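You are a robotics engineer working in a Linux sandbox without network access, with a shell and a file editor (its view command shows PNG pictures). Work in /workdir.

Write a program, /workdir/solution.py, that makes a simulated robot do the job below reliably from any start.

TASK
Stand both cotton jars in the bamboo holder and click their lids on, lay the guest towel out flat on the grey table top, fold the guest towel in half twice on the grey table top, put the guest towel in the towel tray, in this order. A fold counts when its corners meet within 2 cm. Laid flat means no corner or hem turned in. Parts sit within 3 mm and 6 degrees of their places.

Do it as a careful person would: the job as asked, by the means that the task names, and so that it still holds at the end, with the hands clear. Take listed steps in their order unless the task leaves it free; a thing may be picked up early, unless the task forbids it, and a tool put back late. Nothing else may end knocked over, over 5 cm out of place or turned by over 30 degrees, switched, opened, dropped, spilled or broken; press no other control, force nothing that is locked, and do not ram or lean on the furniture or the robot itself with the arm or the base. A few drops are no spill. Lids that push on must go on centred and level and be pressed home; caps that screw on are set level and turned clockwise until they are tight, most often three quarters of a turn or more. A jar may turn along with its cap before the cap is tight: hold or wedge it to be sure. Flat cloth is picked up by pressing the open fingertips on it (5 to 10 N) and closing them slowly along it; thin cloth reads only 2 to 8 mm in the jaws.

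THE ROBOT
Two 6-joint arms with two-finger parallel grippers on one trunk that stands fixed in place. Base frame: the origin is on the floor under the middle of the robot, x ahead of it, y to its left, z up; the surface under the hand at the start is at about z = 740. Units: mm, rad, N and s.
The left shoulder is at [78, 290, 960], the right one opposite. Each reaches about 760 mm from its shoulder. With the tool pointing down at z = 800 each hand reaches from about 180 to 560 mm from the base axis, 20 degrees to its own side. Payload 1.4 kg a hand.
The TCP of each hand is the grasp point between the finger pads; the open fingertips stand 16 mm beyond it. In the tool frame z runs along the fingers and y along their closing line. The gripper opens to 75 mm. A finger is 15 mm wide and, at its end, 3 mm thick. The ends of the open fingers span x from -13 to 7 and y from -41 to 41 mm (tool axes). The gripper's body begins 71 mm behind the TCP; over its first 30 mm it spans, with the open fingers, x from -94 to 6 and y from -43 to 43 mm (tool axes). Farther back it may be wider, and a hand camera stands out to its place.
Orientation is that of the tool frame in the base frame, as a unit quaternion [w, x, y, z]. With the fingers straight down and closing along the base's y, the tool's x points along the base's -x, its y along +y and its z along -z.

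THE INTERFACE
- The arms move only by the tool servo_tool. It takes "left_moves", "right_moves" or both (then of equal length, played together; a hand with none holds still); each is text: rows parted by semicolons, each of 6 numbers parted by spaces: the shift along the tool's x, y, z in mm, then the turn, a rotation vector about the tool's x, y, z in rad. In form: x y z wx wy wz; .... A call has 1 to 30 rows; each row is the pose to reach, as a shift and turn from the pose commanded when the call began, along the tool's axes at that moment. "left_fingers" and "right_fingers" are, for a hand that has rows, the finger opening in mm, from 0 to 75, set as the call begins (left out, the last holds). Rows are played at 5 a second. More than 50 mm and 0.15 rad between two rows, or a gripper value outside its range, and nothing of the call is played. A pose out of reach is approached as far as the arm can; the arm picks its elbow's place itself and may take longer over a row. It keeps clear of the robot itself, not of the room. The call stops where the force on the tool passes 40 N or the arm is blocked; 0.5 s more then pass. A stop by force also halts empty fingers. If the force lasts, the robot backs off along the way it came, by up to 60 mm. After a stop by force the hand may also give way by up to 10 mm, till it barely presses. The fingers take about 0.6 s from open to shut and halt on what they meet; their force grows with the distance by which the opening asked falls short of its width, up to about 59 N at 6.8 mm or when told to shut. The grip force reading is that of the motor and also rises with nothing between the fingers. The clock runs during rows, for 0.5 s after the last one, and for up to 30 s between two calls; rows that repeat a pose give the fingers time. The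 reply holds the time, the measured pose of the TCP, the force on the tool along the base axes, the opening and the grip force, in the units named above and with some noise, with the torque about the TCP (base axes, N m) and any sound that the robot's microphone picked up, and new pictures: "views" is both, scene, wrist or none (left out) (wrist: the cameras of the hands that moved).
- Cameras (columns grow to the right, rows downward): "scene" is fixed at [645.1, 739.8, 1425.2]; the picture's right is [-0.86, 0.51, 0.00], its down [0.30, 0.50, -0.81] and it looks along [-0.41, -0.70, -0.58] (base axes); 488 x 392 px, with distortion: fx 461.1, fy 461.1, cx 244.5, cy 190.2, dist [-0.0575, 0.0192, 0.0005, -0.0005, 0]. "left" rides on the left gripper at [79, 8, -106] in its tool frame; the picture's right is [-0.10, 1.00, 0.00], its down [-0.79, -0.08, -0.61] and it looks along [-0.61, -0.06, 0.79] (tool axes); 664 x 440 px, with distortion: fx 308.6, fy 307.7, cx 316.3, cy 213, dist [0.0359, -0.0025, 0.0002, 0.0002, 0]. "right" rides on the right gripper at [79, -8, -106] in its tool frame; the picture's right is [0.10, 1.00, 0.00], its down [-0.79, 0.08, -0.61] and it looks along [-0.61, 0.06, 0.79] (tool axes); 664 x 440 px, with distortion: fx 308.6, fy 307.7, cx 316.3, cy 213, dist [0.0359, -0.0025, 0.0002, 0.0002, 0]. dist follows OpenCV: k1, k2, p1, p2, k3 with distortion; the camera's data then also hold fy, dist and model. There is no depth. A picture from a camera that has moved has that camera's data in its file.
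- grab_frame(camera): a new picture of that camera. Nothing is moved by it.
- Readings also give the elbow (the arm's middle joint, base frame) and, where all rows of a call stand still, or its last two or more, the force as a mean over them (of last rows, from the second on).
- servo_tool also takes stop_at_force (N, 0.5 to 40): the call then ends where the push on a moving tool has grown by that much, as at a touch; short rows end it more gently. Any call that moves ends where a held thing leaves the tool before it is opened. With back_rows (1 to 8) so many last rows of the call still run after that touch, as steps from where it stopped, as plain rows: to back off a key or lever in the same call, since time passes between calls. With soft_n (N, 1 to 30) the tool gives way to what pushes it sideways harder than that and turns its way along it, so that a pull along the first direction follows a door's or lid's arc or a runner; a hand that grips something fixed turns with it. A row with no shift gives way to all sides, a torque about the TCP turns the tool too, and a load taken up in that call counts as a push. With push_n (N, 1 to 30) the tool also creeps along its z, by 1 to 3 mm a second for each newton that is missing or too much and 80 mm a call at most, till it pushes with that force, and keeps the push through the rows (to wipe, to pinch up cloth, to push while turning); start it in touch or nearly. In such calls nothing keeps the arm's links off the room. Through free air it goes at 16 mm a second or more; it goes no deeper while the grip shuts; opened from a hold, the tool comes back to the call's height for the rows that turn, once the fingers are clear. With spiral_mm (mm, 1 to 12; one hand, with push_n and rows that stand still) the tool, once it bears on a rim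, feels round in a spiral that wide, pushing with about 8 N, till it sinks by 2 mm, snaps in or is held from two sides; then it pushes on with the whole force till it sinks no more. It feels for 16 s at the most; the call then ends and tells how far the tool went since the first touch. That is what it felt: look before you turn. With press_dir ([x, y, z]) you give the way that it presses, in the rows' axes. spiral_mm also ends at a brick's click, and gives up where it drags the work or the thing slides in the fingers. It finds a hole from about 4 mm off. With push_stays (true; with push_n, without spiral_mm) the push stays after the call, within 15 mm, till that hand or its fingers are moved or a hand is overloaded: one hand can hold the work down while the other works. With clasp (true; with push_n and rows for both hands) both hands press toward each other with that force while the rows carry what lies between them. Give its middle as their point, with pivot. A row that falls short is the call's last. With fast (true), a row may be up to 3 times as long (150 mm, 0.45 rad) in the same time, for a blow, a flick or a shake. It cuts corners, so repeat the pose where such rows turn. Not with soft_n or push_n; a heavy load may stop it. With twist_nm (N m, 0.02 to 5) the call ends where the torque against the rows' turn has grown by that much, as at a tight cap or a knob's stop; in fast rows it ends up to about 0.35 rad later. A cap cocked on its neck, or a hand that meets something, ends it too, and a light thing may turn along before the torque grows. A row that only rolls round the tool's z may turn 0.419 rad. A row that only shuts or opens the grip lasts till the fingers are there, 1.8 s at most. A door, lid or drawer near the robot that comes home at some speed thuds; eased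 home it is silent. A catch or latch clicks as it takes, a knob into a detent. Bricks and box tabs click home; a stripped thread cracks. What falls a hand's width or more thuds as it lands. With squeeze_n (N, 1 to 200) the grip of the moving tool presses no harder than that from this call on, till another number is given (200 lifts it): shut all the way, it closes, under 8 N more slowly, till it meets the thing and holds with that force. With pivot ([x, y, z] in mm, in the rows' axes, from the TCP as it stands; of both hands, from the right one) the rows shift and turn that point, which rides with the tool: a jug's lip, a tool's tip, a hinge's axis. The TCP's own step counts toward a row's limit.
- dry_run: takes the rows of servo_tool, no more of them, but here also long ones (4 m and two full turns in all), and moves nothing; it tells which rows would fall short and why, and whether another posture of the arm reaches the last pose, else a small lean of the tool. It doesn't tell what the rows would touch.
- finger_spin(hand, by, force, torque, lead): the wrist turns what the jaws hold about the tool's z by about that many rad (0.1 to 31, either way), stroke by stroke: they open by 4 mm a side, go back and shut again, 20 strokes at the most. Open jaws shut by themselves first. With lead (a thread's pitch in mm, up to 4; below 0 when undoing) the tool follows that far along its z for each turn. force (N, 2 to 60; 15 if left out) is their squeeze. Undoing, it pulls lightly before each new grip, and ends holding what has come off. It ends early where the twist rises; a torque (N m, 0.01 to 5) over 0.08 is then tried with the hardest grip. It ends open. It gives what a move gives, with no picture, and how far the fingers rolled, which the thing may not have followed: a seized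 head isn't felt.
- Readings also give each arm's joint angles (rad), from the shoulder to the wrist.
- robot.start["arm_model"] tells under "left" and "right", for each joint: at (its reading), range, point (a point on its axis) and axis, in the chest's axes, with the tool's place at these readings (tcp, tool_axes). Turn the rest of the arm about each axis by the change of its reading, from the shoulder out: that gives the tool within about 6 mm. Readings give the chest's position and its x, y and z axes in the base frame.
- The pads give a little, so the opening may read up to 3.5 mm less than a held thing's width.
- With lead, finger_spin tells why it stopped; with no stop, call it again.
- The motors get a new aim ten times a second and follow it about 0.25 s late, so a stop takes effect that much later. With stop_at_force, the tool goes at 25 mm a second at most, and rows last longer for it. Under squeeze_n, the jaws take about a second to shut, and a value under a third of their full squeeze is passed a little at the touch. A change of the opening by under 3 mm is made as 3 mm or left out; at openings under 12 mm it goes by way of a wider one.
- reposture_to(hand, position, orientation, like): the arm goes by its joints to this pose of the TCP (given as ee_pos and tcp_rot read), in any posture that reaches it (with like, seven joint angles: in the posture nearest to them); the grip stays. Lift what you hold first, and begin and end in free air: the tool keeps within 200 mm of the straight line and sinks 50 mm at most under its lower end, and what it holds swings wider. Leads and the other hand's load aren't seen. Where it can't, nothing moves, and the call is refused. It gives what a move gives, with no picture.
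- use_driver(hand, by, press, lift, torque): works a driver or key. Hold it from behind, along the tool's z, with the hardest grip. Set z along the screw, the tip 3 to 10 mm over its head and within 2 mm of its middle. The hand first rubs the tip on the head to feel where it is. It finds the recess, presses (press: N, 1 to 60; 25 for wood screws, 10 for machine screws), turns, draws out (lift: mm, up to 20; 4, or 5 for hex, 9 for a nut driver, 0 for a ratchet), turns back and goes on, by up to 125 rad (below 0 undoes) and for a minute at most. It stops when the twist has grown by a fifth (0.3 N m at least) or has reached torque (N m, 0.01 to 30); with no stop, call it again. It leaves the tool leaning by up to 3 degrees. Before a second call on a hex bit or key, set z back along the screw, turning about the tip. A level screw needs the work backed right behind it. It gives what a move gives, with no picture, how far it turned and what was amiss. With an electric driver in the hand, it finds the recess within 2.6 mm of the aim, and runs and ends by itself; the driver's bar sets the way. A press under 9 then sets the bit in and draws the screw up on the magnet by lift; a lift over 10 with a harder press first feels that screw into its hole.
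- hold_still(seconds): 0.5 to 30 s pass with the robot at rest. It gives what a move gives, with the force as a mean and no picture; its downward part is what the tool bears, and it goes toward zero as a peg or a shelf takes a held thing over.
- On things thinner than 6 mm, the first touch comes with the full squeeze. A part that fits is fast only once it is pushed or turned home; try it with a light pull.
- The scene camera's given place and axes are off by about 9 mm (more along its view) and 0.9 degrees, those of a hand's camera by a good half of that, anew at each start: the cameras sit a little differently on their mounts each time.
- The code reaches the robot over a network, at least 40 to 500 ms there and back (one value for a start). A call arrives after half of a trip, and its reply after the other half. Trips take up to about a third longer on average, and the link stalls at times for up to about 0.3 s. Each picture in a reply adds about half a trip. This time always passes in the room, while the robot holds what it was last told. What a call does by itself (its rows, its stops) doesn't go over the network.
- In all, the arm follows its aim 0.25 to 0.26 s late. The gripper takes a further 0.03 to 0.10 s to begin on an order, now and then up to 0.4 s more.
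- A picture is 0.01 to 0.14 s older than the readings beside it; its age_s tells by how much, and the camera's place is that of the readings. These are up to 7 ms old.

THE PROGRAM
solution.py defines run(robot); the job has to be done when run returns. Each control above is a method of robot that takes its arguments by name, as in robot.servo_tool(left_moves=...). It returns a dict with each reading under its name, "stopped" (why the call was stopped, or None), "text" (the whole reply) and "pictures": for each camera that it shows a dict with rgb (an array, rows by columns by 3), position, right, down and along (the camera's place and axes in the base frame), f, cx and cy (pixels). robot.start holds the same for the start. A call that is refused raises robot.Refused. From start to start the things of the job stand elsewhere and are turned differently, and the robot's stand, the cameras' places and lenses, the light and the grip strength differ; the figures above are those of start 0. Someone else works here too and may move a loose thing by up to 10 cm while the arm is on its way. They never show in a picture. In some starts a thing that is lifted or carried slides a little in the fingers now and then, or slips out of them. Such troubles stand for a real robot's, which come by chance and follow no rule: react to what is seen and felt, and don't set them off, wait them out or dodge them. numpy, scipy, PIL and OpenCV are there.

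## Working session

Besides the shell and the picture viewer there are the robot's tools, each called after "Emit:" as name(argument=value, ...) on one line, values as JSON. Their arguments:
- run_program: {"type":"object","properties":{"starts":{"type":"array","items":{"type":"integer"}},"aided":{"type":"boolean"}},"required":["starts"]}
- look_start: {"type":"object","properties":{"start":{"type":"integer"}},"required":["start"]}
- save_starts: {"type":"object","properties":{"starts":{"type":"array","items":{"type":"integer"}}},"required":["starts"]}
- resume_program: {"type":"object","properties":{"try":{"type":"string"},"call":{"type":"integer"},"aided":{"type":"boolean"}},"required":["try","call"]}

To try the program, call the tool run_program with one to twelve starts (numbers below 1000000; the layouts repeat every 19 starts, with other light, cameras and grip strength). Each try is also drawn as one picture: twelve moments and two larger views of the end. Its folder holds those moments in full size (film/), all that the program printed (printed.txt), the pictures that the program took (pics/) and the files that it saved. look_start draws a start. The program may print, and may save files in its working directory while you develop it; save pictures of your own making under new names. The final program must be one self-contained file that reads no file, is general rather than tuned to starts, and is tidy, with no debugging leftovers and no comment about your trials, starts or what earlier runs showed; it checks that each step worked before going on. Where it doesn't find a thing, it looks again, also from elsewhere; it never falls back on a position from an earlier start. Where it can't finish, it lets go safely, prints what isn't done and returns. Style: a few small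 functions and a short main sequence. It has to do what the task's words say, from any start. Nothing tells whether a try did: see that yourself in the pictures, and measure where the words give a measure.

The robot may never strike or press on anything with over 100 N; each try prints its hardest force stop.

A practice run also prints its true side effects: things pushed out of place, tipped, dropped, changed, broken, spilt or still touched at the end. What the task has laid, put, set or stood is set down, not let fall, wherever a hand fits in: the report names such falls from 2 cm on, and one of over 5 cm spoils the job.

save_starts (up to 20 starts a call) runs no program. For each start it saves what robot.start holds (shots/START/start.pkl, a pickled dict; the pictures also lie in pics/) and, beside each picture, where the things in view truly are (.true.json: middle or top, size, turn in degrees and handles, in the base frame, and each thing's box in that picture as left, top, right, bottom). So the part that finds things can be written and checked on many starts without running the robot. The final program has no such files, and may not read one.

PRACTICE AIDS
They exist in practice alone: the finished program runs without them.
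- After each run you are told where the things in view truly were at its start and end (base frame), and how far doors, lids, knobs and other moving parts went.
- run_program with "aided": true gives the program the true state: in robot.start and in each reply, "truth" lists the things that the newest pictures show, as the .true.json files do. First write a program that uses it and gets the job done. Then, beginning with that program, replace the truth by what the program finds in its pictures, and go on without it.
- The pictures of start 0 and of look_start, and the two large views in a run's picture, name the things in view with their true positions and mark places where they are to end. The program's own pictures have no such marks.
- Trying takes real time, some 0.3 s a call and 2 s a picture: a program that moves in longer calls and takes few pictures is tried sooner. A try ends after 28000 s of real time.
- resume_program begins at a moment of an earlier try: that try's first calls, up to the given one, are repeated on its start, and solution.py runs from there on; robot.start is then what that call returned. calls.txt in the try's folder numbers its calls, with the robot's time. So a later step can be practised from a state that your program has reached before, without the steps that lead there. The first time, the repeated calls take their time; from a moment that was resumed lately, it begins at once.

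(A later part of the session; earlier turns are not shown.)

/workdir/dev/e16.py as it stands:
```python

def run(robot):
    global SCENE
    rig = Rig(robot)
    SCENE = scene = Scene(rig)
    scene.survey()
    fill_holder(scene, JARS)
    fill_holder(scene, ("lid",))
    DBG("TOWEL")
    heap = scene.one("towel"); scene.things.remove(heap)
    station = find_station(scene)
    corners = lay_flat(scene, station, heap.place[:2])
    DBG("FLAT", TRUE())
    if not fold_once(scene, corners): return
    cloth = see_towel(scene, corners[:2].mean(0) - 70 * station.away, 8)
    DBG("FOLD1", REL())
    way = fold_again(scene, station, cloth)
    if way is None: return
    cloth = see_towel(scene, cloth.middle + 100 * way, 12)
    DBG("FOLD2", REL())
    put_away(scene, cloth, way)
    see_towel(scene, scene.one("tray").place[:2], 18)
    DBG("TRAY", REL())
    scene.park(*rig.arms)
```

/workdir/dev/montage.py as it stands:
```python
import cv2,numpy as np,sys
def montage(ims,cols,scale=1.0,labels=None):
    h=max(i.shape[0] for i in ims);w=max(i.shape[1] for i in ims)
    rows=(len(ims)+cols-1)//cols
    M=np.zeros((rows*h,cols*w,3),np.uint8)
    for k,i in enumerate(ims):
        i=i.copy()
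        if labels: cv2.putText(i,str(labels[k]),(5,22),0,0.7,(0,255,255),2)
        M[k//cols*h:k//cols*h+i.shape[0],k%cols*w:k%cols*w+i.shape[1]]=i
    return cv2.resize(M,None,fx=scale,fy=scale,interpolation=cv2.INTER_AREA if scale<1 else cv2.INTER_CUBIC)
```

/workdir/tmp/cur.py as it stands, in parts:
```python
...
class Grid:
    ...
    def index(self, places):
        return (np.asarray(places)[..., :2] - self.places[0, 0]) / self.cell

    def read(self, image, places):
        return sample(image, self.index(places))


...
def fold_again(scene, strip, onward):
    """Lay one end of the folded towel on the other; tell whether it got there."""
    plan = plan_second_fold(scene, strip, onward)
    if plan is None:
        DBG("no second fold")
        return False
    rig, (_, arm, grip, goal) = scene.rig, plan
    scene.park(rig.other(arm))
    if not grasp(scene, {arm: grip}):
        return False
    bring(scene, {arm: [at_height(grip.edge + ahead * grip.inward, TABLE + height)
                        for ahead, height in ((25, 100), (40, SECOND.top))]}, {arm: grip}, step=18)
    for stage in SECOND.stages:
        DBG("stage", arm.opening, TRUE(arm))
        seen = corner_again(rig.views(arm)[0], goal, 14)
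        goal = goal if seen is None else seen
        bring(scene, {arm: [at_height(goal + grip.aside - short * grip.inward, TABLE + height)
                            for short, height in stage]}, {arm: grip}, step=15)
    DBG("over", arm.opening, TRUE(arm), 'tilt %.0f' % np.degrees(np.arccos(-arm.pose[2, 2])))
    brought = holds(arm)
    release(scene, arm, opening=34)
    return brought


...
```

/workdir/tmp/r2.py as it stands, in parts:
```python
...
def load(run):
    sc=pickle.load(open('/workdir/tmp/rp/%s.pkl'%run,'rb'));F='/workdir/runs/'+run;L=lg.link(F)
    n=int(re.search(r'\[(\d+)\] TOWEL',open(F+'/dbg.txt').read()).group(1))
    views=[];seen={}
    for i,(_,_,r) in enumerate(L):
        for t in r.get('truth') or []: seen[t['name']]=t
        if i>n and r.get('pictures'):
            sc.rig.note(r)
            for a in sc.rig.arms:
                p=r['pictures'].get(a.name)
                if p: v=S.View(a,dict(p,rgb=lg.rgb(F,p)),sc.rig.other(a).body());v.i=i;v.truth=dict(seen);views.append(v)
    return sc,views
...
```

Emit:
run_program(starts=[20,21,23,24,26,27,28,29,30,31,34,35], aided=true)

```text
start 20: the program ran to its end; ended at 678 s after 283 calls; force stops 1, the hardest at 40 N; side effects: none; picture: runs/052_start20/film.png
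truly, at the start (base frame, mm): bamboo holder middle [661.0, -259.0, 750.0], turned -36.0 degrees; cotton bud jar middle [356.0, -96.0, 775.0], turned 7.0 degrees; cotton pad jar middle [633.0, 7.0, 775.0], turned 111.0 degrees; bamboo lid middle [517.0, 49.0, 754.0], turned 102.0 degrees; bamboo lid middle [570.0, 180.0, 754.0], turned 22.0 degrees; guest towel middle [300.0, -327.0, 757.0], its own corners [[257.0, -285.0, 743.0], [216.0, -403.0, 743.0], [480.0, -371.0, 743.0], [268.0, -199.0, 752.0]], 37% lying open; grey table top top [380.0, -380.0, 740.0], turned -135.0 degrees; towel tray middle [9.0, -540.0, 752.0], turned -135.0 degrees
truly, at the end (base frame, mm): bamboo holder middle [660.0, -259.0, 750.0], turned -35.0 degrees; cotton bud jar middle [625.0, -233.0, 783.0], turned -13.0 degrees; cotton pad jar middle [696.0, -283.0, 783.0], turned 84.0 degrees; bamboo lid middle [696.0, -283.0, 826.0], turned 66.0 degrees; bamboo lid middle [625.0, -233.0, 826.0], turned -31.0 degrees; guest towel middle [-22.0, -531.0, 763.0], its own corners [[-139.0, -515.0, 755.0], [-132.0, -527.0, 749.0], [-133.0, -547.0, 760.0], [-134.0, -546.0, 750.0]], 24% lying open; grey table top top [380.0, -380.0, 740.0], turned -135.0 degrees; towel tray middle [9.0, -540.0, 752.0], turned -135.0 degrees
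variant 8 40
calls 284 clock 678.2 real 1293

start 21: the program ran to its end; ended at 840 s after 327 calls; force stops 0; side effects: none; picture: runs/052_start21/film.png
truly, at the start (base frame, mm): bamboo holder middle [498.0, 174.0, 750.0], turned 20.0 degrees; cotton bud jar middle [340.0, 205.0, 775.0], turned 112.0 degrees; cotton pad jar middle [276.0, 378.0, 775.0], turned 85.0 degrees; bamboo lid middle [457.0, 432.0, 754.0], turned 118.0 degrees; bamboo lid middle [314.0, 112.0, 754.0], turned 47.0 degrees; guest towel middle [356.0, -110.0, 758.0], its own corners [[307.0, -137.0, 743.0], [416.0, -202.0, 743.0], [403.0, 61.0, 743.0], [247.0, -154.0, 773.0]], 33% lying open; grey table top top [538.0, -100.0, 740.0], turned -90.0 degrees; tray top [388.0, -475.0, 746.0], turned -90.0 degrees; towel tray middle [388.0, -475.0, 752.0], turned -90.0 degrees
truly, at the end (base frame, mm): bamboo holder middle [498.0, 174.0, 750.0], turned 20.0 degrees; cotton bud jar middle [538.0, 189.0, 783.0], turned 117.0 degrees; cotton pad jar middle [457.0, 160.0, 783.0], turned 16.0 degrees; bamboo lid middle [538.0, 189.0, 826.0], turned 87.0 degrees; bamboo lid middle [457.0, 160.0, 826.0], turned 63.0 degrees; guest towel middle [545.0, -147.0, 753.0], its own corners [[548.0, -350.0, 744.0], [514.0, -356.0, 743.0], [451.0, 4.0, 748.0], [503.0, 21.0, 743.0]], 39% lying open; grey table top top [538.0, -100.0, 740.0], turned -90.0 degrees; tray top [377.0, -491.0, 746.0], turned -95.0 degrees; towel tray middle [377.0, -491.0, 752.0], turned -95.0 degrees
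variant 6 40
TimeUp() ['do_towel', 'lay_flat', 'LIMIT']
calls 328 clock 840.1 real 1775

start 23: the program ran to its end; ended at 693 s after 286 calls; force stops 0; side effects: none; picture: runs/052_start23/film.png
truly, at the start (base frame, mm): bamboo holder middle [536.0, 234.0, 750.0], turned 49.0 degrees; cotton bud jar middle [436.0, 80.0, 775.0], turned -23.0 degrees; cotton pad jar middle [416.0, -7.0, 775.0], turned 83.0 degrees; bamboo lid middle [277.0, 77.0, 754.0], turned -22.0 degrees; bamboo lid middle [291.0, 166.0, 754.0], turned 78.0 degrees; guest towel middle [448.0, -186.0, 758.0], its own corners [[393.0, -193.0, 743.0], [462.0, -296.0, 743.0], [579.0, -62.0, 743.0], [335.0, -179.0, 771.0]], 32% lying open; grey table top top [538.0, -200.0, 740.0], turned -90.0 degrees; tray top [388.0, -575.0, 746.0], turned -90.0 degrees
truly, at the end (base frame, mm): bamboo holder middle [536.0, 235.0, 750.0], turned 49.0 degrees; cotton bud jar middle [563.0, 267.0, 783.0], turned 3.0 degrees; cotton pad jar middle [507.0, 202.0, 783.0], turned 111.0 degrees; guest towel middle [417.0, -573.0, 757.0], its own corners [[524.0, -653.0, 756.0], [504.0, -658.0, 753.0], [484.0, -651.0, 765.0], [520.0, -622.0, 759.0]], 28% lying open; grey table top top [538.0, -200.0, 740.0], turned -90.0 degrees; tray top [388.0, -575.0, 746.0], turned -90.0 degrees; towel tray middle [388.0, -575.0, 752.0], turned -90.0 degrees
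variant 9 70
calls 287 clock 693.2 real 1430

start 24: the program ran to its end; ended at 962 s after 444 calls; force stops 0; side effects: none; picture: runs/052_start24/film.png
truly, at the start (base frame, mm): bamboo holder middle [599.0, 333.0, 750.0], turned 74.0 degrees; cotton bud jar middle [275.0, 384.0, 775.0], turned -85.0 degrees; cotton pad jar middle [381.0, 274.0, 775.0], turned 166.0 degrees; bamboo lid middle [194.0, 399.0, 754.0], turned -8.0 degrees; bamboo lid middle [254.0, 213.0, 754.0], turned 53.0 degrees; guest towel middle [418.0, 78.0, 758.0], its own corners [[357.0, 92.0, 743.0], [402.0, -33.0, 743.0], [576.0, 176.0, 743.0], [311.0, 115.0, 768.0]], 34% lying open; grey table top top [488.0, 50.0, 740.0], turned -90.0 degrees; tray top [338.0, -325.0, 746.0], turned -90.0 degrees; towel tray middle [338.0, -325.0, 752.0], turned -90.0 degrees
truly, at the end (base frame, mm): bamboo holder middle [597.0, 334.0, 750.0], turned 74.0 degrees; cotton bud jar middle [585.0, 292.0, 783.0], turned -150.0 degrees; cotton pad jar middle [607.0, 375.0, 783.0], turned -179.0 degrees; bamboo lid middle [585.0, 292.0, 826.0], turned -26.0 degrees; bamboo lid middle [607.0, 375.0, 826.0], turned 141.0 degrees; guest towel middle [567.0, 76.0, 752.0], its own corners [[617.0, -160.0, 743.0], [492.0, 34.0, 743.0], [515.0, 193.0, 748.0], [396.0, 151.0, 748.0]], 45% lying open; grey table top top [488.0, 50.0, 740.0], turned -90.0 degrees; tray top [338.0, -325.0, 746.0], turned -90.0 degrees; towel tray middle [338.0, -325.0, 752.0], turned -90.0 degrees
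variant 10 40
TimeUp() ['do_towel', 'lay_flat', 'LIMIT']
calls 445 clock 961.7 real 1820

start 26: the program ran to its end; ended at 675 s after 253 calls; force stops 0; side effects: none; picture: runs/052_start26/film.png
truly, at the start (base frame, mm): bamboo holder middle [596.0, 190.0, 750.0], turned 65.0 degrees; cotton bud jar middle [530.0, 389.0, 775.0], turned -25.0 degrees; cotton pad jar middle [336.0, 105.0, 775.0], turned 154.0 degrees; bamboo lid middle [249.0, 41.0, 754.0], turned -154.0 degrees; bamboo lid middle [331.0, 231.0, 754.0], turned 178.0 degrees; guest towel middle [413.0, -127.0, 757.0], its own corners [[357.0, -146.0, 743.0], [448.0, -235.0, 743.0], [534.0, 9.0, 743.0], [287.0, -106.0, 770.0]], 36% lying open; grey table top top [538.0, -100.0, 740.0], turned -90.0 degrees; tray top [388.0, -475.0, 746.0], turned -90.0 degrees; towel tray middle [388.0, -475.0, 752.0], turned -90.0 degrees
truly, at the end (base frame, mm): bamboo holder middle [596.0, 195.0, 750.0], turned 66.0 degrees; cotton bud jar middle [578.0, 156.0, 783.0], turned -54.0 degrees; cotton pad jar middle [613.0, 234.0, 783.0], turned -177.0 degrees; bamboo lid middle [578.0, 156.0, 826.0], turned -91.0 degrees; bamboo lid middle [613.0, 234.0, 826.0], turned -145.0 degrees; guest towel middle [364.0, -488.0, 760.0], its own corners [[280.0, -562.0, 767.0], [262.0, -553.0, 761.0], [277.0, -561.0, 755.0], [282.0, -579.0, 751.0]], 27% lying open; grey table top top [538.0, -100.0, 740.0], turned -90.0 degrees; tray top [387.0, -476.0, 746.0], turned -90.0 degrees; towel tray middle [387.0, -476.0, 752.0], turned -90.0 degrees
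variant 0 40
calls 254 clock 674.8 real 1494

start 27: the program ran to its end; ended at 860 s after 325 calls; force stops 0; side effects: none; picture: runs/052_start27/film.png
truly, at the start (base frame, mm): bamboo holder middle [527.0, -88.0, 750.0], turned 139.0 degrees; cotton bud jar middle [695.0, -165.0, 775.0], turned 123.0 degrees; cotton pad jar middle [430.0, 44.0, 775.0], turned 41.0 degrees; bamboo lid middle [619.0, -56.0, 754.0], turned 118.0 degrees; bamboo lid middle [545.0, 174.0, 754.0], turned 5.0 degrees; guest towel middle [336.0, -300.0, 758.0], its own corners [[303.0, -247.0, 743.0], [251.0, -368.0, 743.0], [497.0, -365.0, 743.0], [298.0, -191.0, 776.0]], 33% lying open; grey table top top [416.0, -345.0, 740.0], turned -135.0 degrees; towel tray middle [45.0, -504.0, 752.0], turned -135.0 degrees
truly, at the end (base frame, mm): bamboo holder middle [528.0, -90.0, 750.0], turned 139.0 degrees; cotton bud jar middle [495.0, -62.0, 783.0], turned 140.0 degrees; cotton pad jar middle [561.0, -119.0, 783.0], turned 18.0 degrees; bamboo lid middle [495.0, -62.0, 826.0], turned 110.0 degrees; bamboo lid middle [561.0, -119.0, 826.0], turned -21.0 degrees; guest towel middle [490.0, -400.0, 751.0], its own corners [[489.0, -219.0, 745.0], [313.0, -263.0, 743.0], [450.0, -396.0, 763.0], [518.0, -626.0, 744.0]], 42% lying open; grey table top top [416.0, -345.0, 740.0], turned -135.0 degrees; towel tray middle [45.0, -504.0, 752.0], turned -135.0 degrees
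variant 11 70
TimeUp() ['do_towel', 'lay_flat', 'LIMIT']
calls 326 clock 860.3 real 1794

start 28: the program ran to its end; ended at 821 s after 369 calls; force stops 2, the hardest at 40 N; side effects: none; picture: runs/052_start28/film.png
truly, at the start (base frame, mm): bamboo holder middle [525.0, 292.0, 750.0], turned -91.0 degrees; cotton bud jar middle [339.0, 170.0, 775.0], turned 154.0 degrees; cotton pad jar middle [630.0, 260.0, 775.0], turned 59.0 degrees; bamboo lid middle [412.0, 359.0, 754.0], turned -68.0 degrees; bamboo lid middle [436.0, 237.0, 754.0], turned -45.0 degrees; guest towel middle [453.0, -78.0, 759.0], its own corners [[406.0, -113.0, 743.0], [519.0, -169.0, 743.0], [523.0, 89.0, 743.0], [333.0, -101.0, 762.0]], 35% lying open; grey table top top [588.0, -50.0, 740.0], turned -90.0 degrees; tray top [438.0, -425.0, 746.0], turned -90.0 degrees
truly, at the end (base frame, mm): bamboo holder middle [525.0, 291.0, 750.0], turned -91.0 degrees; cotton bud jar middle [526.0, 333.0, 783.0], turned -177.0 degrees; cotton pad jar middle [523.0, 247.0, 783.0], turned 56.0 degrees; bamboo lid middle [523.0, 247.0, 826.0], turned -84.0 degrees; bamboo lid middle [526.0, 333.0, 826.0], turned -31.0 degrees; guest towel middle [589.0, -38.0, 758.0], its own corners [[551.0, -257.0, 749.0], [624.0, -184.0, 746.0], [466.0, 73.0, 749.0], [643.0, 108.0, 743.0]], 32% lying open; grey table top top [588.0, -50.0, 740.0], turned -90.0 degrees; tray top [438.0, -425.0, 746.0], turned -90.0 degrees; towel tray middle [438.0, -425.0, 752.0], turned -90.0 degrees
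variant 7 70
TimeUp() ['do_towel', 'lay_flat', 'LIMIT']
calls 370 clock 820.7 real 1752

start 29: the program ran to its end; ended at 478 s after 191 calls; force stops 1, the hardest at 40 N; side effects: gt towel is still touched; picture: runs/052_start29/film.png
truly, at the start (base frame, mm): bamboo holder middle [490.0, 295.0, 750.0], turned 89.0 degrees; cotton bud jar middle [331.0, 301.0, 775.0], turned -62.0 degrees; cotton pad jar middle [216.0, 346.0, 775.0], turned 2.0 degrees; bamboo lid middle [185.0, 492.0, 754.0], turned 94.0 degrees; bamboo lid middle [388.0, 391.0, 754.0], turned -104.0 degrees; guest towel middle [354.0, -7.0, 758.0], its own corners [[306.0, -39.0, 743.0], [415.0, -108.0, 745.0], [418.0, 162.0, 743.0], [257.0, -40.0, 774.0]], 34% lying open; grey table top top [488.0, 0.0, 740.0], turned -90.0 degrees; tray top [338.0, -375.0, 746.0], turned -90.0 degrees; towel tray middle [338.0, -375.0, 752.0], turned -90.0 degrees
truly, at the end (base frame, mm): bamboo holder middle [491.0, 295.0, 750.0], turned 89.0 degrees; cotton bud jar middle [491.0, 252.0, 783.0], turned -68.0 degrees; cotton pad jar middle [492.0, 338.0, 783.0], turned 38.0 degrees; bamboo lid middle [491.0, 252.0, 826.0], turned -18.0 degrees; bamboo lid middle [492.0, 338.0, 826.0], turned -115.0 degrees; guest towel middle [388.0, 146.0, 785.0], its own corners [[379.0, 125.0, 743.0], [374.0, 140.0, 753.0], [462.0, 137.0, 743.0], [373.0, -7.0, 745.0]], 24% lying open; grey table top top [488.0, 0.0, 740.0], turned -90.0 degrees; tray top [338.0, -375.0, 746.0], turned -90.0 degrees; towel tray middle [338.0, -375.0, 752.0], turned -90.0 degrees
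variant 2 40
TypeError("'NoneType' object is not subscriptable") ['do_towel', 'lay_flat', 'spread_from_heap', 'pinch_first', 'grasp']
calls 192 clock 477.9 real 973

start 30: the program ran to its end; ended at 1120 s after 555 calls; force stops 1, the hardest at 40 N; side effects: none; picture: runs/052_start30/film.png
truly, at the start (base frame, mm): bamboo holder middle [607.0, 335.0, 750.0], turned 56.0 degrees; cotton bud jar middle [273.0, 422.0, 775.0], turned -51.0 degrees; cotton pad jar middle [416.0, 393.0, 775.0], turned -167.0 degrees; bamboo lid middle [342.0, 190.0, 754.0], turned -106.0 degrees; bamboo lid middle [313.0, 319.0, 754.0], turned -6.0 degrees; guest towel middle [460.0, -5.0, 759.0], its own corners [[412.0, -36.0, 743.0], [526.0, -90.0, 743.0], [503.0, 169.0, 743.0], [350.0, -48.0, 770.0]], 31% lying open; grey table top top [538.0, 0.0, 740.0], turned -90.0 degrees; tray top [388.0, -375.0, 746.0], turned -90.0 degrees; towel tray middle [388.0, -375.0, 752.0], turned -90.0 degrees
truly, at the end (base frame, mm): bamboo holder middle [607.0, 334.0, 750.0], turned 56.0 degrees; cotton bud jar middle [582.0, 298.0, 783.0], turned -128.0 degrees; cotton pad jar middle [631.0, 370.0, 783.0], turned -176.0 degrees; bamboo lid middle [631.0, 370.0, 826.0], turned -56.0 degrees; bamboo lid middle [582.0, 298.0, 826.0], turned -56.0 degrees; guest towel middle [378.0, -167.0, 763.0], its own corners [[330.0, -97.0, 771.0], [352.0, -60.0, 763.0], [370.0, -53.0, 768.0], [331.0, -65.0, 760.0]], 21% lying open; grey table top top [538.0, 0.0, 740.0], turned -90.0 degrees; tray top [387.0, -375.0, 746.0], turned -90.0 degrees; towel tray middle [387.0, -375.0, 752.0], turned -90.0 degrees
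variant 1 70
TimeUp() ['do_towel', 'lay_flat', 'LIMIT']
calls 556 clock 1119.5 real 1769

start 31: the program ran to its end; ended at 804 s after 315 calls; force stops 1, the hardest at 40 N; side effects: none; picture: runs/052_start31/film.png
truly, at the start (base frame, mm): bamboo holder middle [433.0, 368.0, 750.0], turned 116.0 degrees; cotton bud jar middle [630.0, 295.0, 775.0], turned 174.0 degrees; cotton pad jar middle [303.0, 414.0, 775.0], turned -124.0 degrees; bamboo lid middle [572.0, 474.0, 754.0], turned -154.0 degrees; bamboo lid middle [431.0, 574.0, 754.0], turned -116.0 degrees; guest towel middle [392.0, 48.0, 758.0], its own corners [[335.0, 53.0, 743.0], [379.0, -61.0, 743.0], [552.0, 129.0, 743.0], [283.0, 95.0, 768.0]], 33% lying open; grey table top top [538.0, 50.0, 740.0], turned -90.0 degrees; tray top [388.0, -325.0, 746.0], turned -90.0 degrees; towel tray middle [388.0, -325.0, 752.0], turned -90.0 degrees
truly, at the end (base frame, mm): bamboo holder middle [434.0, 368.0, 750.0], turned 115.0 degrees; cotton bud jar middle [415.0, 407.0, 783.0], turned -168.0 degrees; cotton pad jar middle [452.0, 330.0, 783.0], turned -146.0 degrees; bamboo lid middle [415.0, 407.0, 826.0], turned -168.0 degrees; bamboo lid middle [452.0, 330.0, 826.0], turned -149.0 degrees; guest towel middle [446.0, 63.0, 743.0], its own corners [[595.0, -140.0, 751.0], [308.0, -148.0, 751.0], [297.0, 268.0, 743.0], [590.0, 269.0, 743.0]], 100% lying open; grey table top top [538.0, 50.0, 740.0], turned -90.0 degrees; tray top [388.0, -325.0, 746.0], turned -90.0 degrees; towel tray middle [388.0, -325.0, 752.0], turned -90.0 degrees
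variant 5 70
TimeUp() ['do_towel', 'lay_flat', 'LIMIT']
calls 316 clock 803.1 real 1781

start 34: the program ran to its end; ended at 270 s after 126 calls; force stops 0; side effects: none; picture: runs/052_start34/film.png
truly, at the start (base frame, mm): bamboo holder middle [680.0, 36.0, 750.0], turned -77.0 degrees; cotton bud jar middle [397.0, 246.0, 775.0], turned -120.0 degrees; cotton pad jar middle [372.0, 142.0, 775.0], turned -106.0 degrees; bamboo lid middle [351.0, 371.0, 754.0], turned 48.0 degrees; bamboo lid middle [297.0, 113.0, 754.0], turned 91.0 degrees; guest towel middle [505.0, -171.0, 758.0], its own corners [[441.0, -168.0, 743.0], [499.0, -283.0, 743.0], [655.0, -65.0, 743.0], [392.0, -120.0, 764.0]], 34% lying open; grey table top top [588.0, -150.0, 740.0], turned -90.0 degrees; tray top [438.0, -525.0, 746.0], turned -90.0 degrees
truly, at the end (base frame, mm): bamboo holder middle [596.0, 46.0, 750.0], turned -68.0 degrees; cotton bud jar middle [612.0, 6.0, 783.0], turned -106.0 degrees; cotton pad jar middle [548.0, 92.0, 795.0], turned -99.0 degrees; bamboo lid middle [351.0, 371.0, 754.0], turned 48.0 degrees; bamboo lid middle [297.0, 113.0, 754.0], turned 91.0 degrees; guest towel middle [505.0, -171.0, 758.0], its own corners [[441.0, -168.0, 743.0], [499.0, -283.0, 743.0], [659.0, -71.0, 743.0], [392.0, -120.0, 765.0]], 35% lying open; grey table top top [588.0, -150.0, 740.0], turned -90.0 degrees; tray top [438.0, -525.0, 746.0], turned -90.0 degrees; towel tray middle [438.0, -525.0, 752.0], turned -90.0 degrees
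variant 4 40
Failed('a green jar would not go into its place') ['fill_holder']
calls 127 clock 269.8 real 448

start 35: the program ran to its end; ended at 788 s after 319 calls; force stops 1, the hardest at 40 N; side effects: none; picture: runs/052_start35/film.png
truly, at the start (base frame, mm): bamboo holder middle [714.0, 41.0, 750.0], turned -174.0 degrees; cotton bud jar middle [523.0, 13.0, 775.0], turned 166.0 degrees; cotton pad jar middle [363.0, 129.0, 775.0], turned -152.0 degrees; bamboo lid middle [268.0, 195.0, 754.0], turned -102.0 degrees; bamboo lid middle [394.0, -55.0, 754.0], turned 27.0 degrees; guest towel middle [489.0, -247.0, 759.0], its own corners [[423.0, -239.0, 743.0], [491.0, -357.0, 743.0], [631.0, -153.0, 743.0], [375.0, -214.0, 770.0]], 31% lying open; grey table top top [588.0, -250.0, 740.0], turned -90.0 degrees; tray top [438.0, -625.0, 746.0], turned -90.0 degrees
truly, at the end (base frame, mm): bamboo holder middle [644.0, 65.0, 750.0], turned -176.0 degrees; cotton bud jar middle [686.0, 68.0, 783.0], turned 163.0 degrees; cotton pad jar middle [602.0, 61.0, 783.0], turned -146.0 degrees; bamboo lid middle [602.0, 61.0, 826.0], turned -56.0 degrees; bamboo lid middle [686.0, 68.0, 826.0], turned 56.0 degrees; guest towel middle [434.0, -228.0, 745.0], its own corners [[582.0, -390.0, 743.0], [379.0, -360.0, 742.0], [300.0, -19.0, 743.0], [589.0, -43.0, 749.0]], 86% lying open; grey table top top [588.0, -250.0, 740.0], turned -90.0 degrees; tray top [438.0, -625.0, 746.0], turned -90.0 degrees
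variant 3 70
TimeUp() ['do_towel', 'lay_flat', 'LIMIT']
calls 320 clock 787.6 real 1754
```

```bash
cd /workdir; cat > dev/sum.py <<'E'
"""python3 dev/sum.py RUN: one line of rounds and the fold numbers for each start"""
import sys,glob,re,os
for d in sorted(glob.glob('/workdir/runs/%s_start*'%sys.argv[1]),key=lambda d:int(d.split('start')[-1])):
    if not os.path.exists(d+'/dbg.txt'): continue
    s=int(d.split('start')[-1]);out='== %d (L%d) '%(s,s%19);last=''
    for l in open(d+'/dbg.txt'):
        m=re.match(r'\[(\d+)\] (.*)',l)
        if not m: continue
        c,t=m.groups()
        if t.startswith('variant'): out+='v'+t[8:]+' '
        if t.startswith('TOWEL'): out+='T@%s '%c
        if t.startswith('ROUND'): out+='%s%s '%(t.split()[3][1:] if t.split()[3][0]=='0' else t.split()[3],'' if t.endswith('False') else 'H')
        if t.startswith(('FOLD','TRAY')): last=t
        if t.startswith('box') and len(sys.argv)<3: out+='\n   [%s] %s %s'%(c,last,re.sub(r' +',' ',t[t.index(']]')+2:]))+' '
        elif t.startswith('box'): out+='<%s %s> '%(last,max(map(int,re.findall(r'\d+',t[t.index('short'):t.index('open') if last!='FOLD1' else t.index('long')]))) if 'short' in t else '')
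        if t.startswith(('SUCCESS','no second','no lift','DROPPED','STOPPED')): out+='*'+t[:9]+'* '
    print(out)
E
python3 dev/sum.py 052
```

```text
== 20 (L1) v40 T@94 .37 .37 .41 .40 .68H .98H 1.02H 
   [239] FOLD1  [412.9 163.2] fill 0.88 REL [[-7,-412,22],[0,-406,5],[0,0,3],[7,-22,18]] short 9 23 long 406 390 diag 412 384 open 0.52 
   [256] FOLD2  [209.8 164.8] fill 0.92 REL [[-4,-9,11],[0,0,4],[6,8,21],[14,17,11]] short 10 12 long 10 32 diag 20 22 open 0.27 
   [282] TRAY  [207.5 148.8] fill 0.91 REL [[-7,12,15],[0,0,9],[-1,-20,20],[-2,-19,10]] short 14 1 long 20 31 diag 33 19 open 0.24 *SUCCESS* 
== 21 (L2) v40 T@73 .32 .49 .65 .63 .63 .77 .74H .99H 1.02H 
   [236] FOLD1  [432. 159.1] fill 0.88 REL [[0,0,3],[12,-19,15],[7,-417,19],[12,-411,8]] short 22 8 long 398 411 diag 417 392 open 0.52 
   [254] FOLD2  [223.9 153.9] fill 0.94 REL [[-13,-2,22],[-6,-19,13],[-4,-6,8],[0,0,3]] short 18 7 long 13 13 diag 10 20 open 0.28 
   [277] TRAY  [221.2 177.5] fill 0.84 REL [[-11,-5,24],[-30,-2,17],[-29,13,10],[0,0,9]] short 19 32 long 15 12 diag 25 30 open 0.27 .30 .41 
== 23 (L4) v70 T@73 .31 .58H .86H 1.02H .52 .52 .55 .80H .99H 1.04H 
   [243] FOLD1  [440.4 160.9] fill 0.87 REL [[40,408,14],[43,402,8],[0,0,3],[2,13,22]] short 7 13 long 404 397 diag 410 391 open 0.51 
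   [261] FOLD2  [217.4 155.3] fill 0.94 REL [[-2,7,12],[0,0,6],[-12,-10,22],[-12,9,14]] short 7 19 long 16 10 diag 20 15 open 0.26 
   [285] TRAY  [216.3 159.4] fill 0.91 REL [[20,5,16],[0,0,13],[-20,7,25],[16,36,19]] short 21 46 long 21 31 diag 40 39 open 0.28 *SUCCESS* 
== 24 (L5) v40 T@92 .32 .53 .56 .38 .62 .62 .55 .83 .83 .82 .82 .82 .82 .82 .82 .82 .83 .82 .73 .52 
== 26 (L7) v40 T@78 .36 .39 .49 .40 .59 .85H 1.02H 
   [212] FOLD1  [426.1 158.6] fill 0.89 REL [[0,0,3],[8,-18,15],[-3,-417,20],[8,-410,6]] short 20 12 long 399 410 diag 417 392 open 0.51 
   [229] FOLD2  [214. 152.] fill 0.95 REL [[-16,5,22],[-8,-6,16],[-7,-8,9],[0,0,3]] short 14 11 long 2 17 diag 16 10 open 0.27 
   [252] TRAY  [214.8 158. ] fill 0.92 REL [[-2,17,27],[-20,26,21],[-5,18,15],[0,0,11]] short 20 19 long 17 17 diag 3 33 open 0.27 *SUCCESS* 
== 27 (L8) v70 T@74 .32 .40 .41 .58 .58 .37 .34 .37 .48 .48 .44 .54 .54 .70 .41 
== 28 (L9) v70 T@73 .35 .64H 1.02H 
   [127] FOLD1  [441.5 160.6] fill 0.85 REL [[5,-410,6],[3,-413,17],[3,-16,21],[0,0,4]] short 4 16 long 397 410 diag 394 413 open 0.52 
   [146] FOLD2  [214.2 161.3] fill 0.94 REL [[0,0,3],[-2,-4,8],[1,-7,14],[4,-2,19]] short 4 6 long 4 4 diag 7 6 open 0.27 
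   [167] TRAY  [221.5 153.9] fill 0.91 REL [[0,0,10],[-14,13,12],[-22,15,16],[-2,-2,19]] short 19 26 long 8 3 diag 27 19 open 0.26 *SUCCESS* .28 .22 .58H 1.02H 
   [251] FOLD1  [445.9 159.8] fill 0.85 REL [[-1,-407,9],[-2,-409,21],[6,-13,14],[0,0,3]] short 2 14 long 396 407 diag 394 409 open 0.52 .52 .48 .56H .85H .85H .82 .55 
== 29 (L10) v40 T@73 .32 .54 .80H 1.02H 
   [141] FOLD1  [439.9 157. ] fill 0.86 REL [[2,-409,23],[17,-411,5],[0,0,3],[5,-19,17]] short 15 20 long 411 390 diag 409 392 open 0.51 
   [160] FOLD2  [218.5 173.6] fill 0.91 REL [[-7,0,8],[0,0,3],[18,-2,10],[18,-9,3]] short 7 7 long 18 27 diag 25 20 open 0.29 .29 .26 
== 30 (L11) v70 T@84 .30 .62H .77H 1.02H .83H 1.02H 1.03H 
   [198] FOLD1  [434.5 156.1] fill 0.90 REL [[31,-415,6],[37,-395,20],[-5,7,13],[0,0,5]] short 21 9 long 404 416 diag 423 396 open 0.51 
   [216] FOLD2  [214.4 157.3] fill 0.94 REL [[-4,-10,21],[1,3,13],[-5,6,9],[0,0,3]] short 14 8 long 7 11 diag 16 3 open 0.27 
   [238] TRAY  [218. 158.] fill 0.91 REL [[4,9,18],[-17,-6,16],[-15,-13,12],[0,0,9]] short 26 20 long 7 10 diag 29 18 open 0.27 *SUCCESS* .29 .29 .29 .29 .29 .29 .29 .29 .29 .29 .29 .29 .29 .29 .29 .29 .29 .29 .29 .29 .29 
== 31 (L12) v70 T@80 .31 .60H .81H 1.01H 
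   [149] FOLD1  [439.6 160.2] fill 0.85 REL [[0,14,22],[0,0,4],[4,409,5],[7,405,14]] short 14 5 long 409 391 diag 395 405 open 0.52 .51 .49 .47 .40 .43 .40 .52 .72H 
== 34 (L15) v40 *DROPPED 2* 
== 35 (L16) v70 T@93 .29 .40 .44 .55 .83H 1.03H .53 .45 .80 .56H 
```

```bash
cd /workdir; for d in runs/052_start*; do echo "== $d"; grep "ROUND.*hem \[\|lifted left.*right\|hanging len\|shaken" $d/dbg.txt | grep -A3 "hem \[" | sed -e 's/\[\[.*//' -e 's/ROUND//; s/share//; s/lifted//; s/tilt [0-9]* op//g; s/lengths//; s/^\[[0-9]*\]//; s/left//; s/right//' | tr -d '\n' | sed 's/  */ /g' | cut -c1-900; echo; done; python3 - <<'E'
import cv2,glob,sys,re
sys.path.insert(0,'dev')
from montage import montage
ims=[];lab=[]
for s,n in ((20,6),(21,8),(24,9),(26,6),(27,14),(31,12)):
    d='runs/052_start%d'%s
    R=[(int(m[1]),m[2],m[3]) for m in re.finditer(r'\[(\d+)\] ROUND (\d+) share (\S+)',open(d+'/dbg.txt').read())][:n]
    for c,r,sh in R[4*(s==31):]:
        im=cv2.imread(d+'/top_%03d.png'%c)[70:-70,70:-70];ims.append(im);lab.append('%d:%s %s'%(s,r,sh))
cv2.imwrite('tmp/v.png',montage(ims,9,0.62,lab))
E
```

```text
== runs/052_start20
 4 0.68 hem 2.5 2.9 hanging [279, 265] shaken [277, 266] 5 0.98 hem 2.5 2.5 hanging [276, 285] shaken [275, 287] 6 1.02 hem 2.5 2.2 

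== runs/052_start21
 6 0.74 hem 2.6 2.6 hanging [291, 292] shaken [291, 292] 7 0.99 hem 2.6 2.6 hanging [277, 294] shaken [278, 294] 8 1.02 hem 2.6 2.6 

== runs/052_start23
 1 0.58 hem 2.5 3.4 hanging [280, 290] shaken [280, 288] 2 0.86 hem 2.5 3.4 hanging [290, 286] shaken [291, 287] 3 1.02 hem 2.5 2.5 4.3 4.7 3 0.80 hem 2.5 2.2 hanging [272, 291] shaken [273, 291] 4 0.99 hem 5.6 3.1 hanging [240, 288] shaken [240, 288] 5 1.04 hem 2.8 2.5 

== runs/052_start24

== runs/052_start26
 5 0.85 hem 2.3 2.3 hanging [277, 290] shaken [277, 289] 6 1.02 hem 2.3 2.6 

== runs/052_start27

== runs/052_start28
 1 0.64 hem 2.4 2.4 hanging [293, 292] shaken [295, 290] 2 1.02 hem 2.4 2.4 2 0.58 hem 2.4 2.4 hanging [295, 266] shaken [295, 263] 3 1.02 hem 2.4 2.4 8.0 4.4 2 0.56 hem 2.4 2.4 hanging [291, 271] shaken [288, 270] 3 0.85 hem 2.8 2.4 hanging [220, 290] shaken [223, 289] 4 0.85 hem 4.4 2.4 hanging [220, 283] shaken [220, 282] 

== runs/052_start29
 2 0.80 hem 2.5 2.5 hanging [276, 284] shaken [275, 284] 3 1.02 hem 2.5 2.2 

== runs/052_start30
 1 0.62 hem 2.6 4.1 hanging [288, 158] shaken [288, 156] 2 0.77 hem 2.6 3.3 hanging [283, 225] shaken [283, 225] 3 1.02 hem 4.4 4.8 4 0.83 hem 2.6 2.6 hanging [290, 289] shaken [289, 288] 5 1.02 hem 2.6 2.6 hanging [292, 289] shaken [292, 288] 6 1.03 hem 3.3 2.6 

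== runs/052_start31
 1 0.60 hem 4.5 4.5 2 0.81 hem 2.7 2.6 hanging [270, 288] shaken [270, 289] 3 1.01 hem 2.6 2.6 6.9 8.3 4.5 4.3 7 0.72 hem 2.9 2.6 hanging [281, 275] shaken [278, 275] 

== runs/052_start34

== runs/052_start35
 4 0.83 hem 2.6 2.4 hanging [283, 290] shaken [281, 291] 5 1.03 hem 2.6 2.6 3 0.56 hem 2.6 6.0 hanging [286, 294] shaken [287, 294] 
```

View /workdir/tmp/v.png

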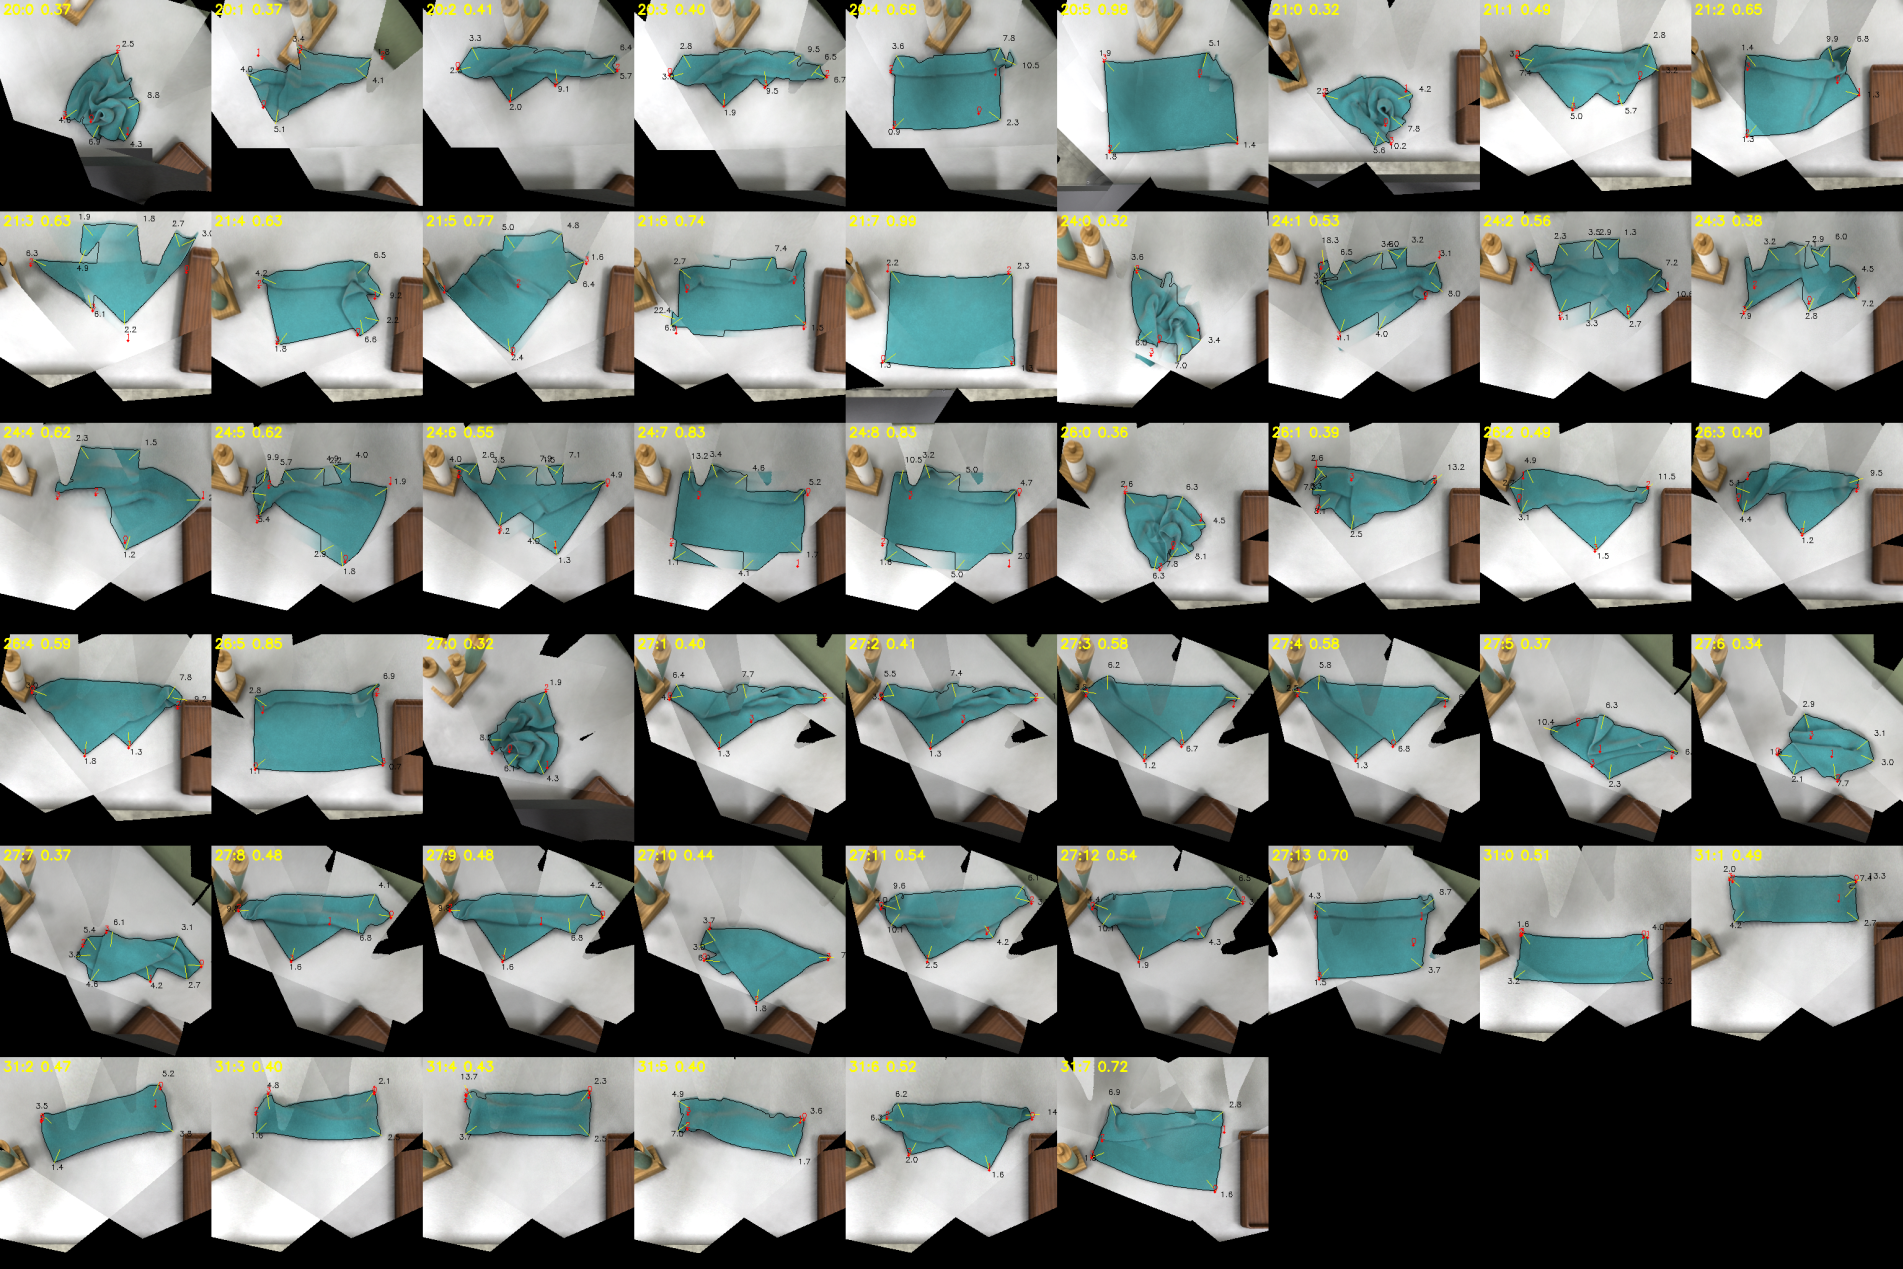

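```bash
cd /workdir; cat dev/replay.py; cat dev/vw.py | head -40; ls dev tmp | tr '\n' ' '
```

```text
"""Offline replay of a logged run with the present source; hooks by monkeypatching."""
import sys,os;sys.path.insert(0,'/workdir/dev');sys.path.insert(0,'/workdir')
import lg
def load(main='dev/e2.py'):
    import glob,types
    src=''.join(open(f).read() for f in sorted(glob.glob('/workdir/src/p[1-6]_*.py')))+open('/workdir/'+main).read()+open('/workdir/dev/logwrap.py').read()
    open('/workdir/tmp/cur.py','w').write(src)
    sys.path.insert(0,'/workdir/tmp');import cur
    return cur
def replay(S,run,upto=10**6):
    F='/workdir/runs/'+run;lg.link(F)
    S.LOG=S.Logged(None,F,upto)
    try:S._run(S.LOG)
    except KeyboardInterrupt:pass
"""views of a logged run, with the calibration saved at its end"""
import sys,os,pickle;sys.path.insert(0,'/workdir/dev')
import replay,lg,numpy as np,cv2
from montage import montage
S=replay.load('dev/e16.py')
np.set_printoptions(precision=1,suppress=True,linewidth=200)
def load(run,idx=None):
    F='/workdir/runs/'+run;L=lg.link(F);S.LOG=S.Logged(None,F,0);rig,sc=S.restore(run);views=[];seen=dict(S.SEEN)
    for i,(_,_,r) in enumerate(L):
        for t in r.get('truth') or []: seen[t['name']]=t
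        if r.get('pictures') and 'left_ee_pos' in r and (idx is None or i in idx):
            rig.note(r)
            for a in rig.arms:
                p=r['pictures'].get(a.name)
                if p and p.get('file'): v=S.View(a,dict(p,rgb=lg.rgb(F,p)),rig.other(a).body());v.i=i;v.truth=dict(seen);views.append(v)
    return sc,views
dev: base.py both.sh build.sh cal0.py calls.py cam.py collect.py e1.py e10.py e11.py e12.py e13.py e14.py e15.py e16.py e17.py e18.py e19.py e2.py e20.py e21.py e22.py e23.py e24.py e25.py e3.py e30.py e4.py e5.py e6.py e7.py e8.py e9.py edge.py errfit.py fitdims.py fitset.py forces.py gripfit.py kin0.py lg.py lib8.py logwrap.py mkstate.py mock.py mock2.py mock3.py montage.py p6_old.py pair.sh replay.py showlog.py snaps.py stack.py sum.py three.sh tops.py truepose.py truepose2.py tsurvey.py vw.py x1.py x2.py x3.py x4.py x5.py  tmp: a.txt b.txt cal0.pkl cal1.pkl cal2.pkl cal3.pkl cal4.pkl cal5.pkl cal6.pkl cal7.pkl cal8.pkl cal9.pkl cur.py fits_017_start0.pkl fits_017_start1.pkl fits_017_start11.pkl fits_017_start15.pkl fits_017_start16.pkl fits_017_start18.pkl fits_017_start3.pkl fits_017_start5.pkl fits_018_start10.pkl fits_018_start12.pkl fits_018_start13.pkl fits_018_start14.pkl fits_018_start17.pkl fits_018_start18.pkl fits_018_start2.pkl fits_018_start37.pkl fits_018_start4.pkl fits_018_start6.pkl fits_018_start7.pkl fits_018_start8.pkl grip.pkl helda.pkl heldb.pkl jarset.pkl list.txt m.py m0.png m12.png mock o1.txt p3_bak.py queue r1.py r2.py r3.py r4.py r5.py r6.py refa.pkl refb.pkl rp src_before_scoop src_ctx9 t1.py t10.py t11.py t12.py t13.py t14.py t15.py t2.py t3.py t4.py t5.py t6.py t7.py t7b.py t7c.py t8.py t9.py true.pkl v.png v1.png v2.png 
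```

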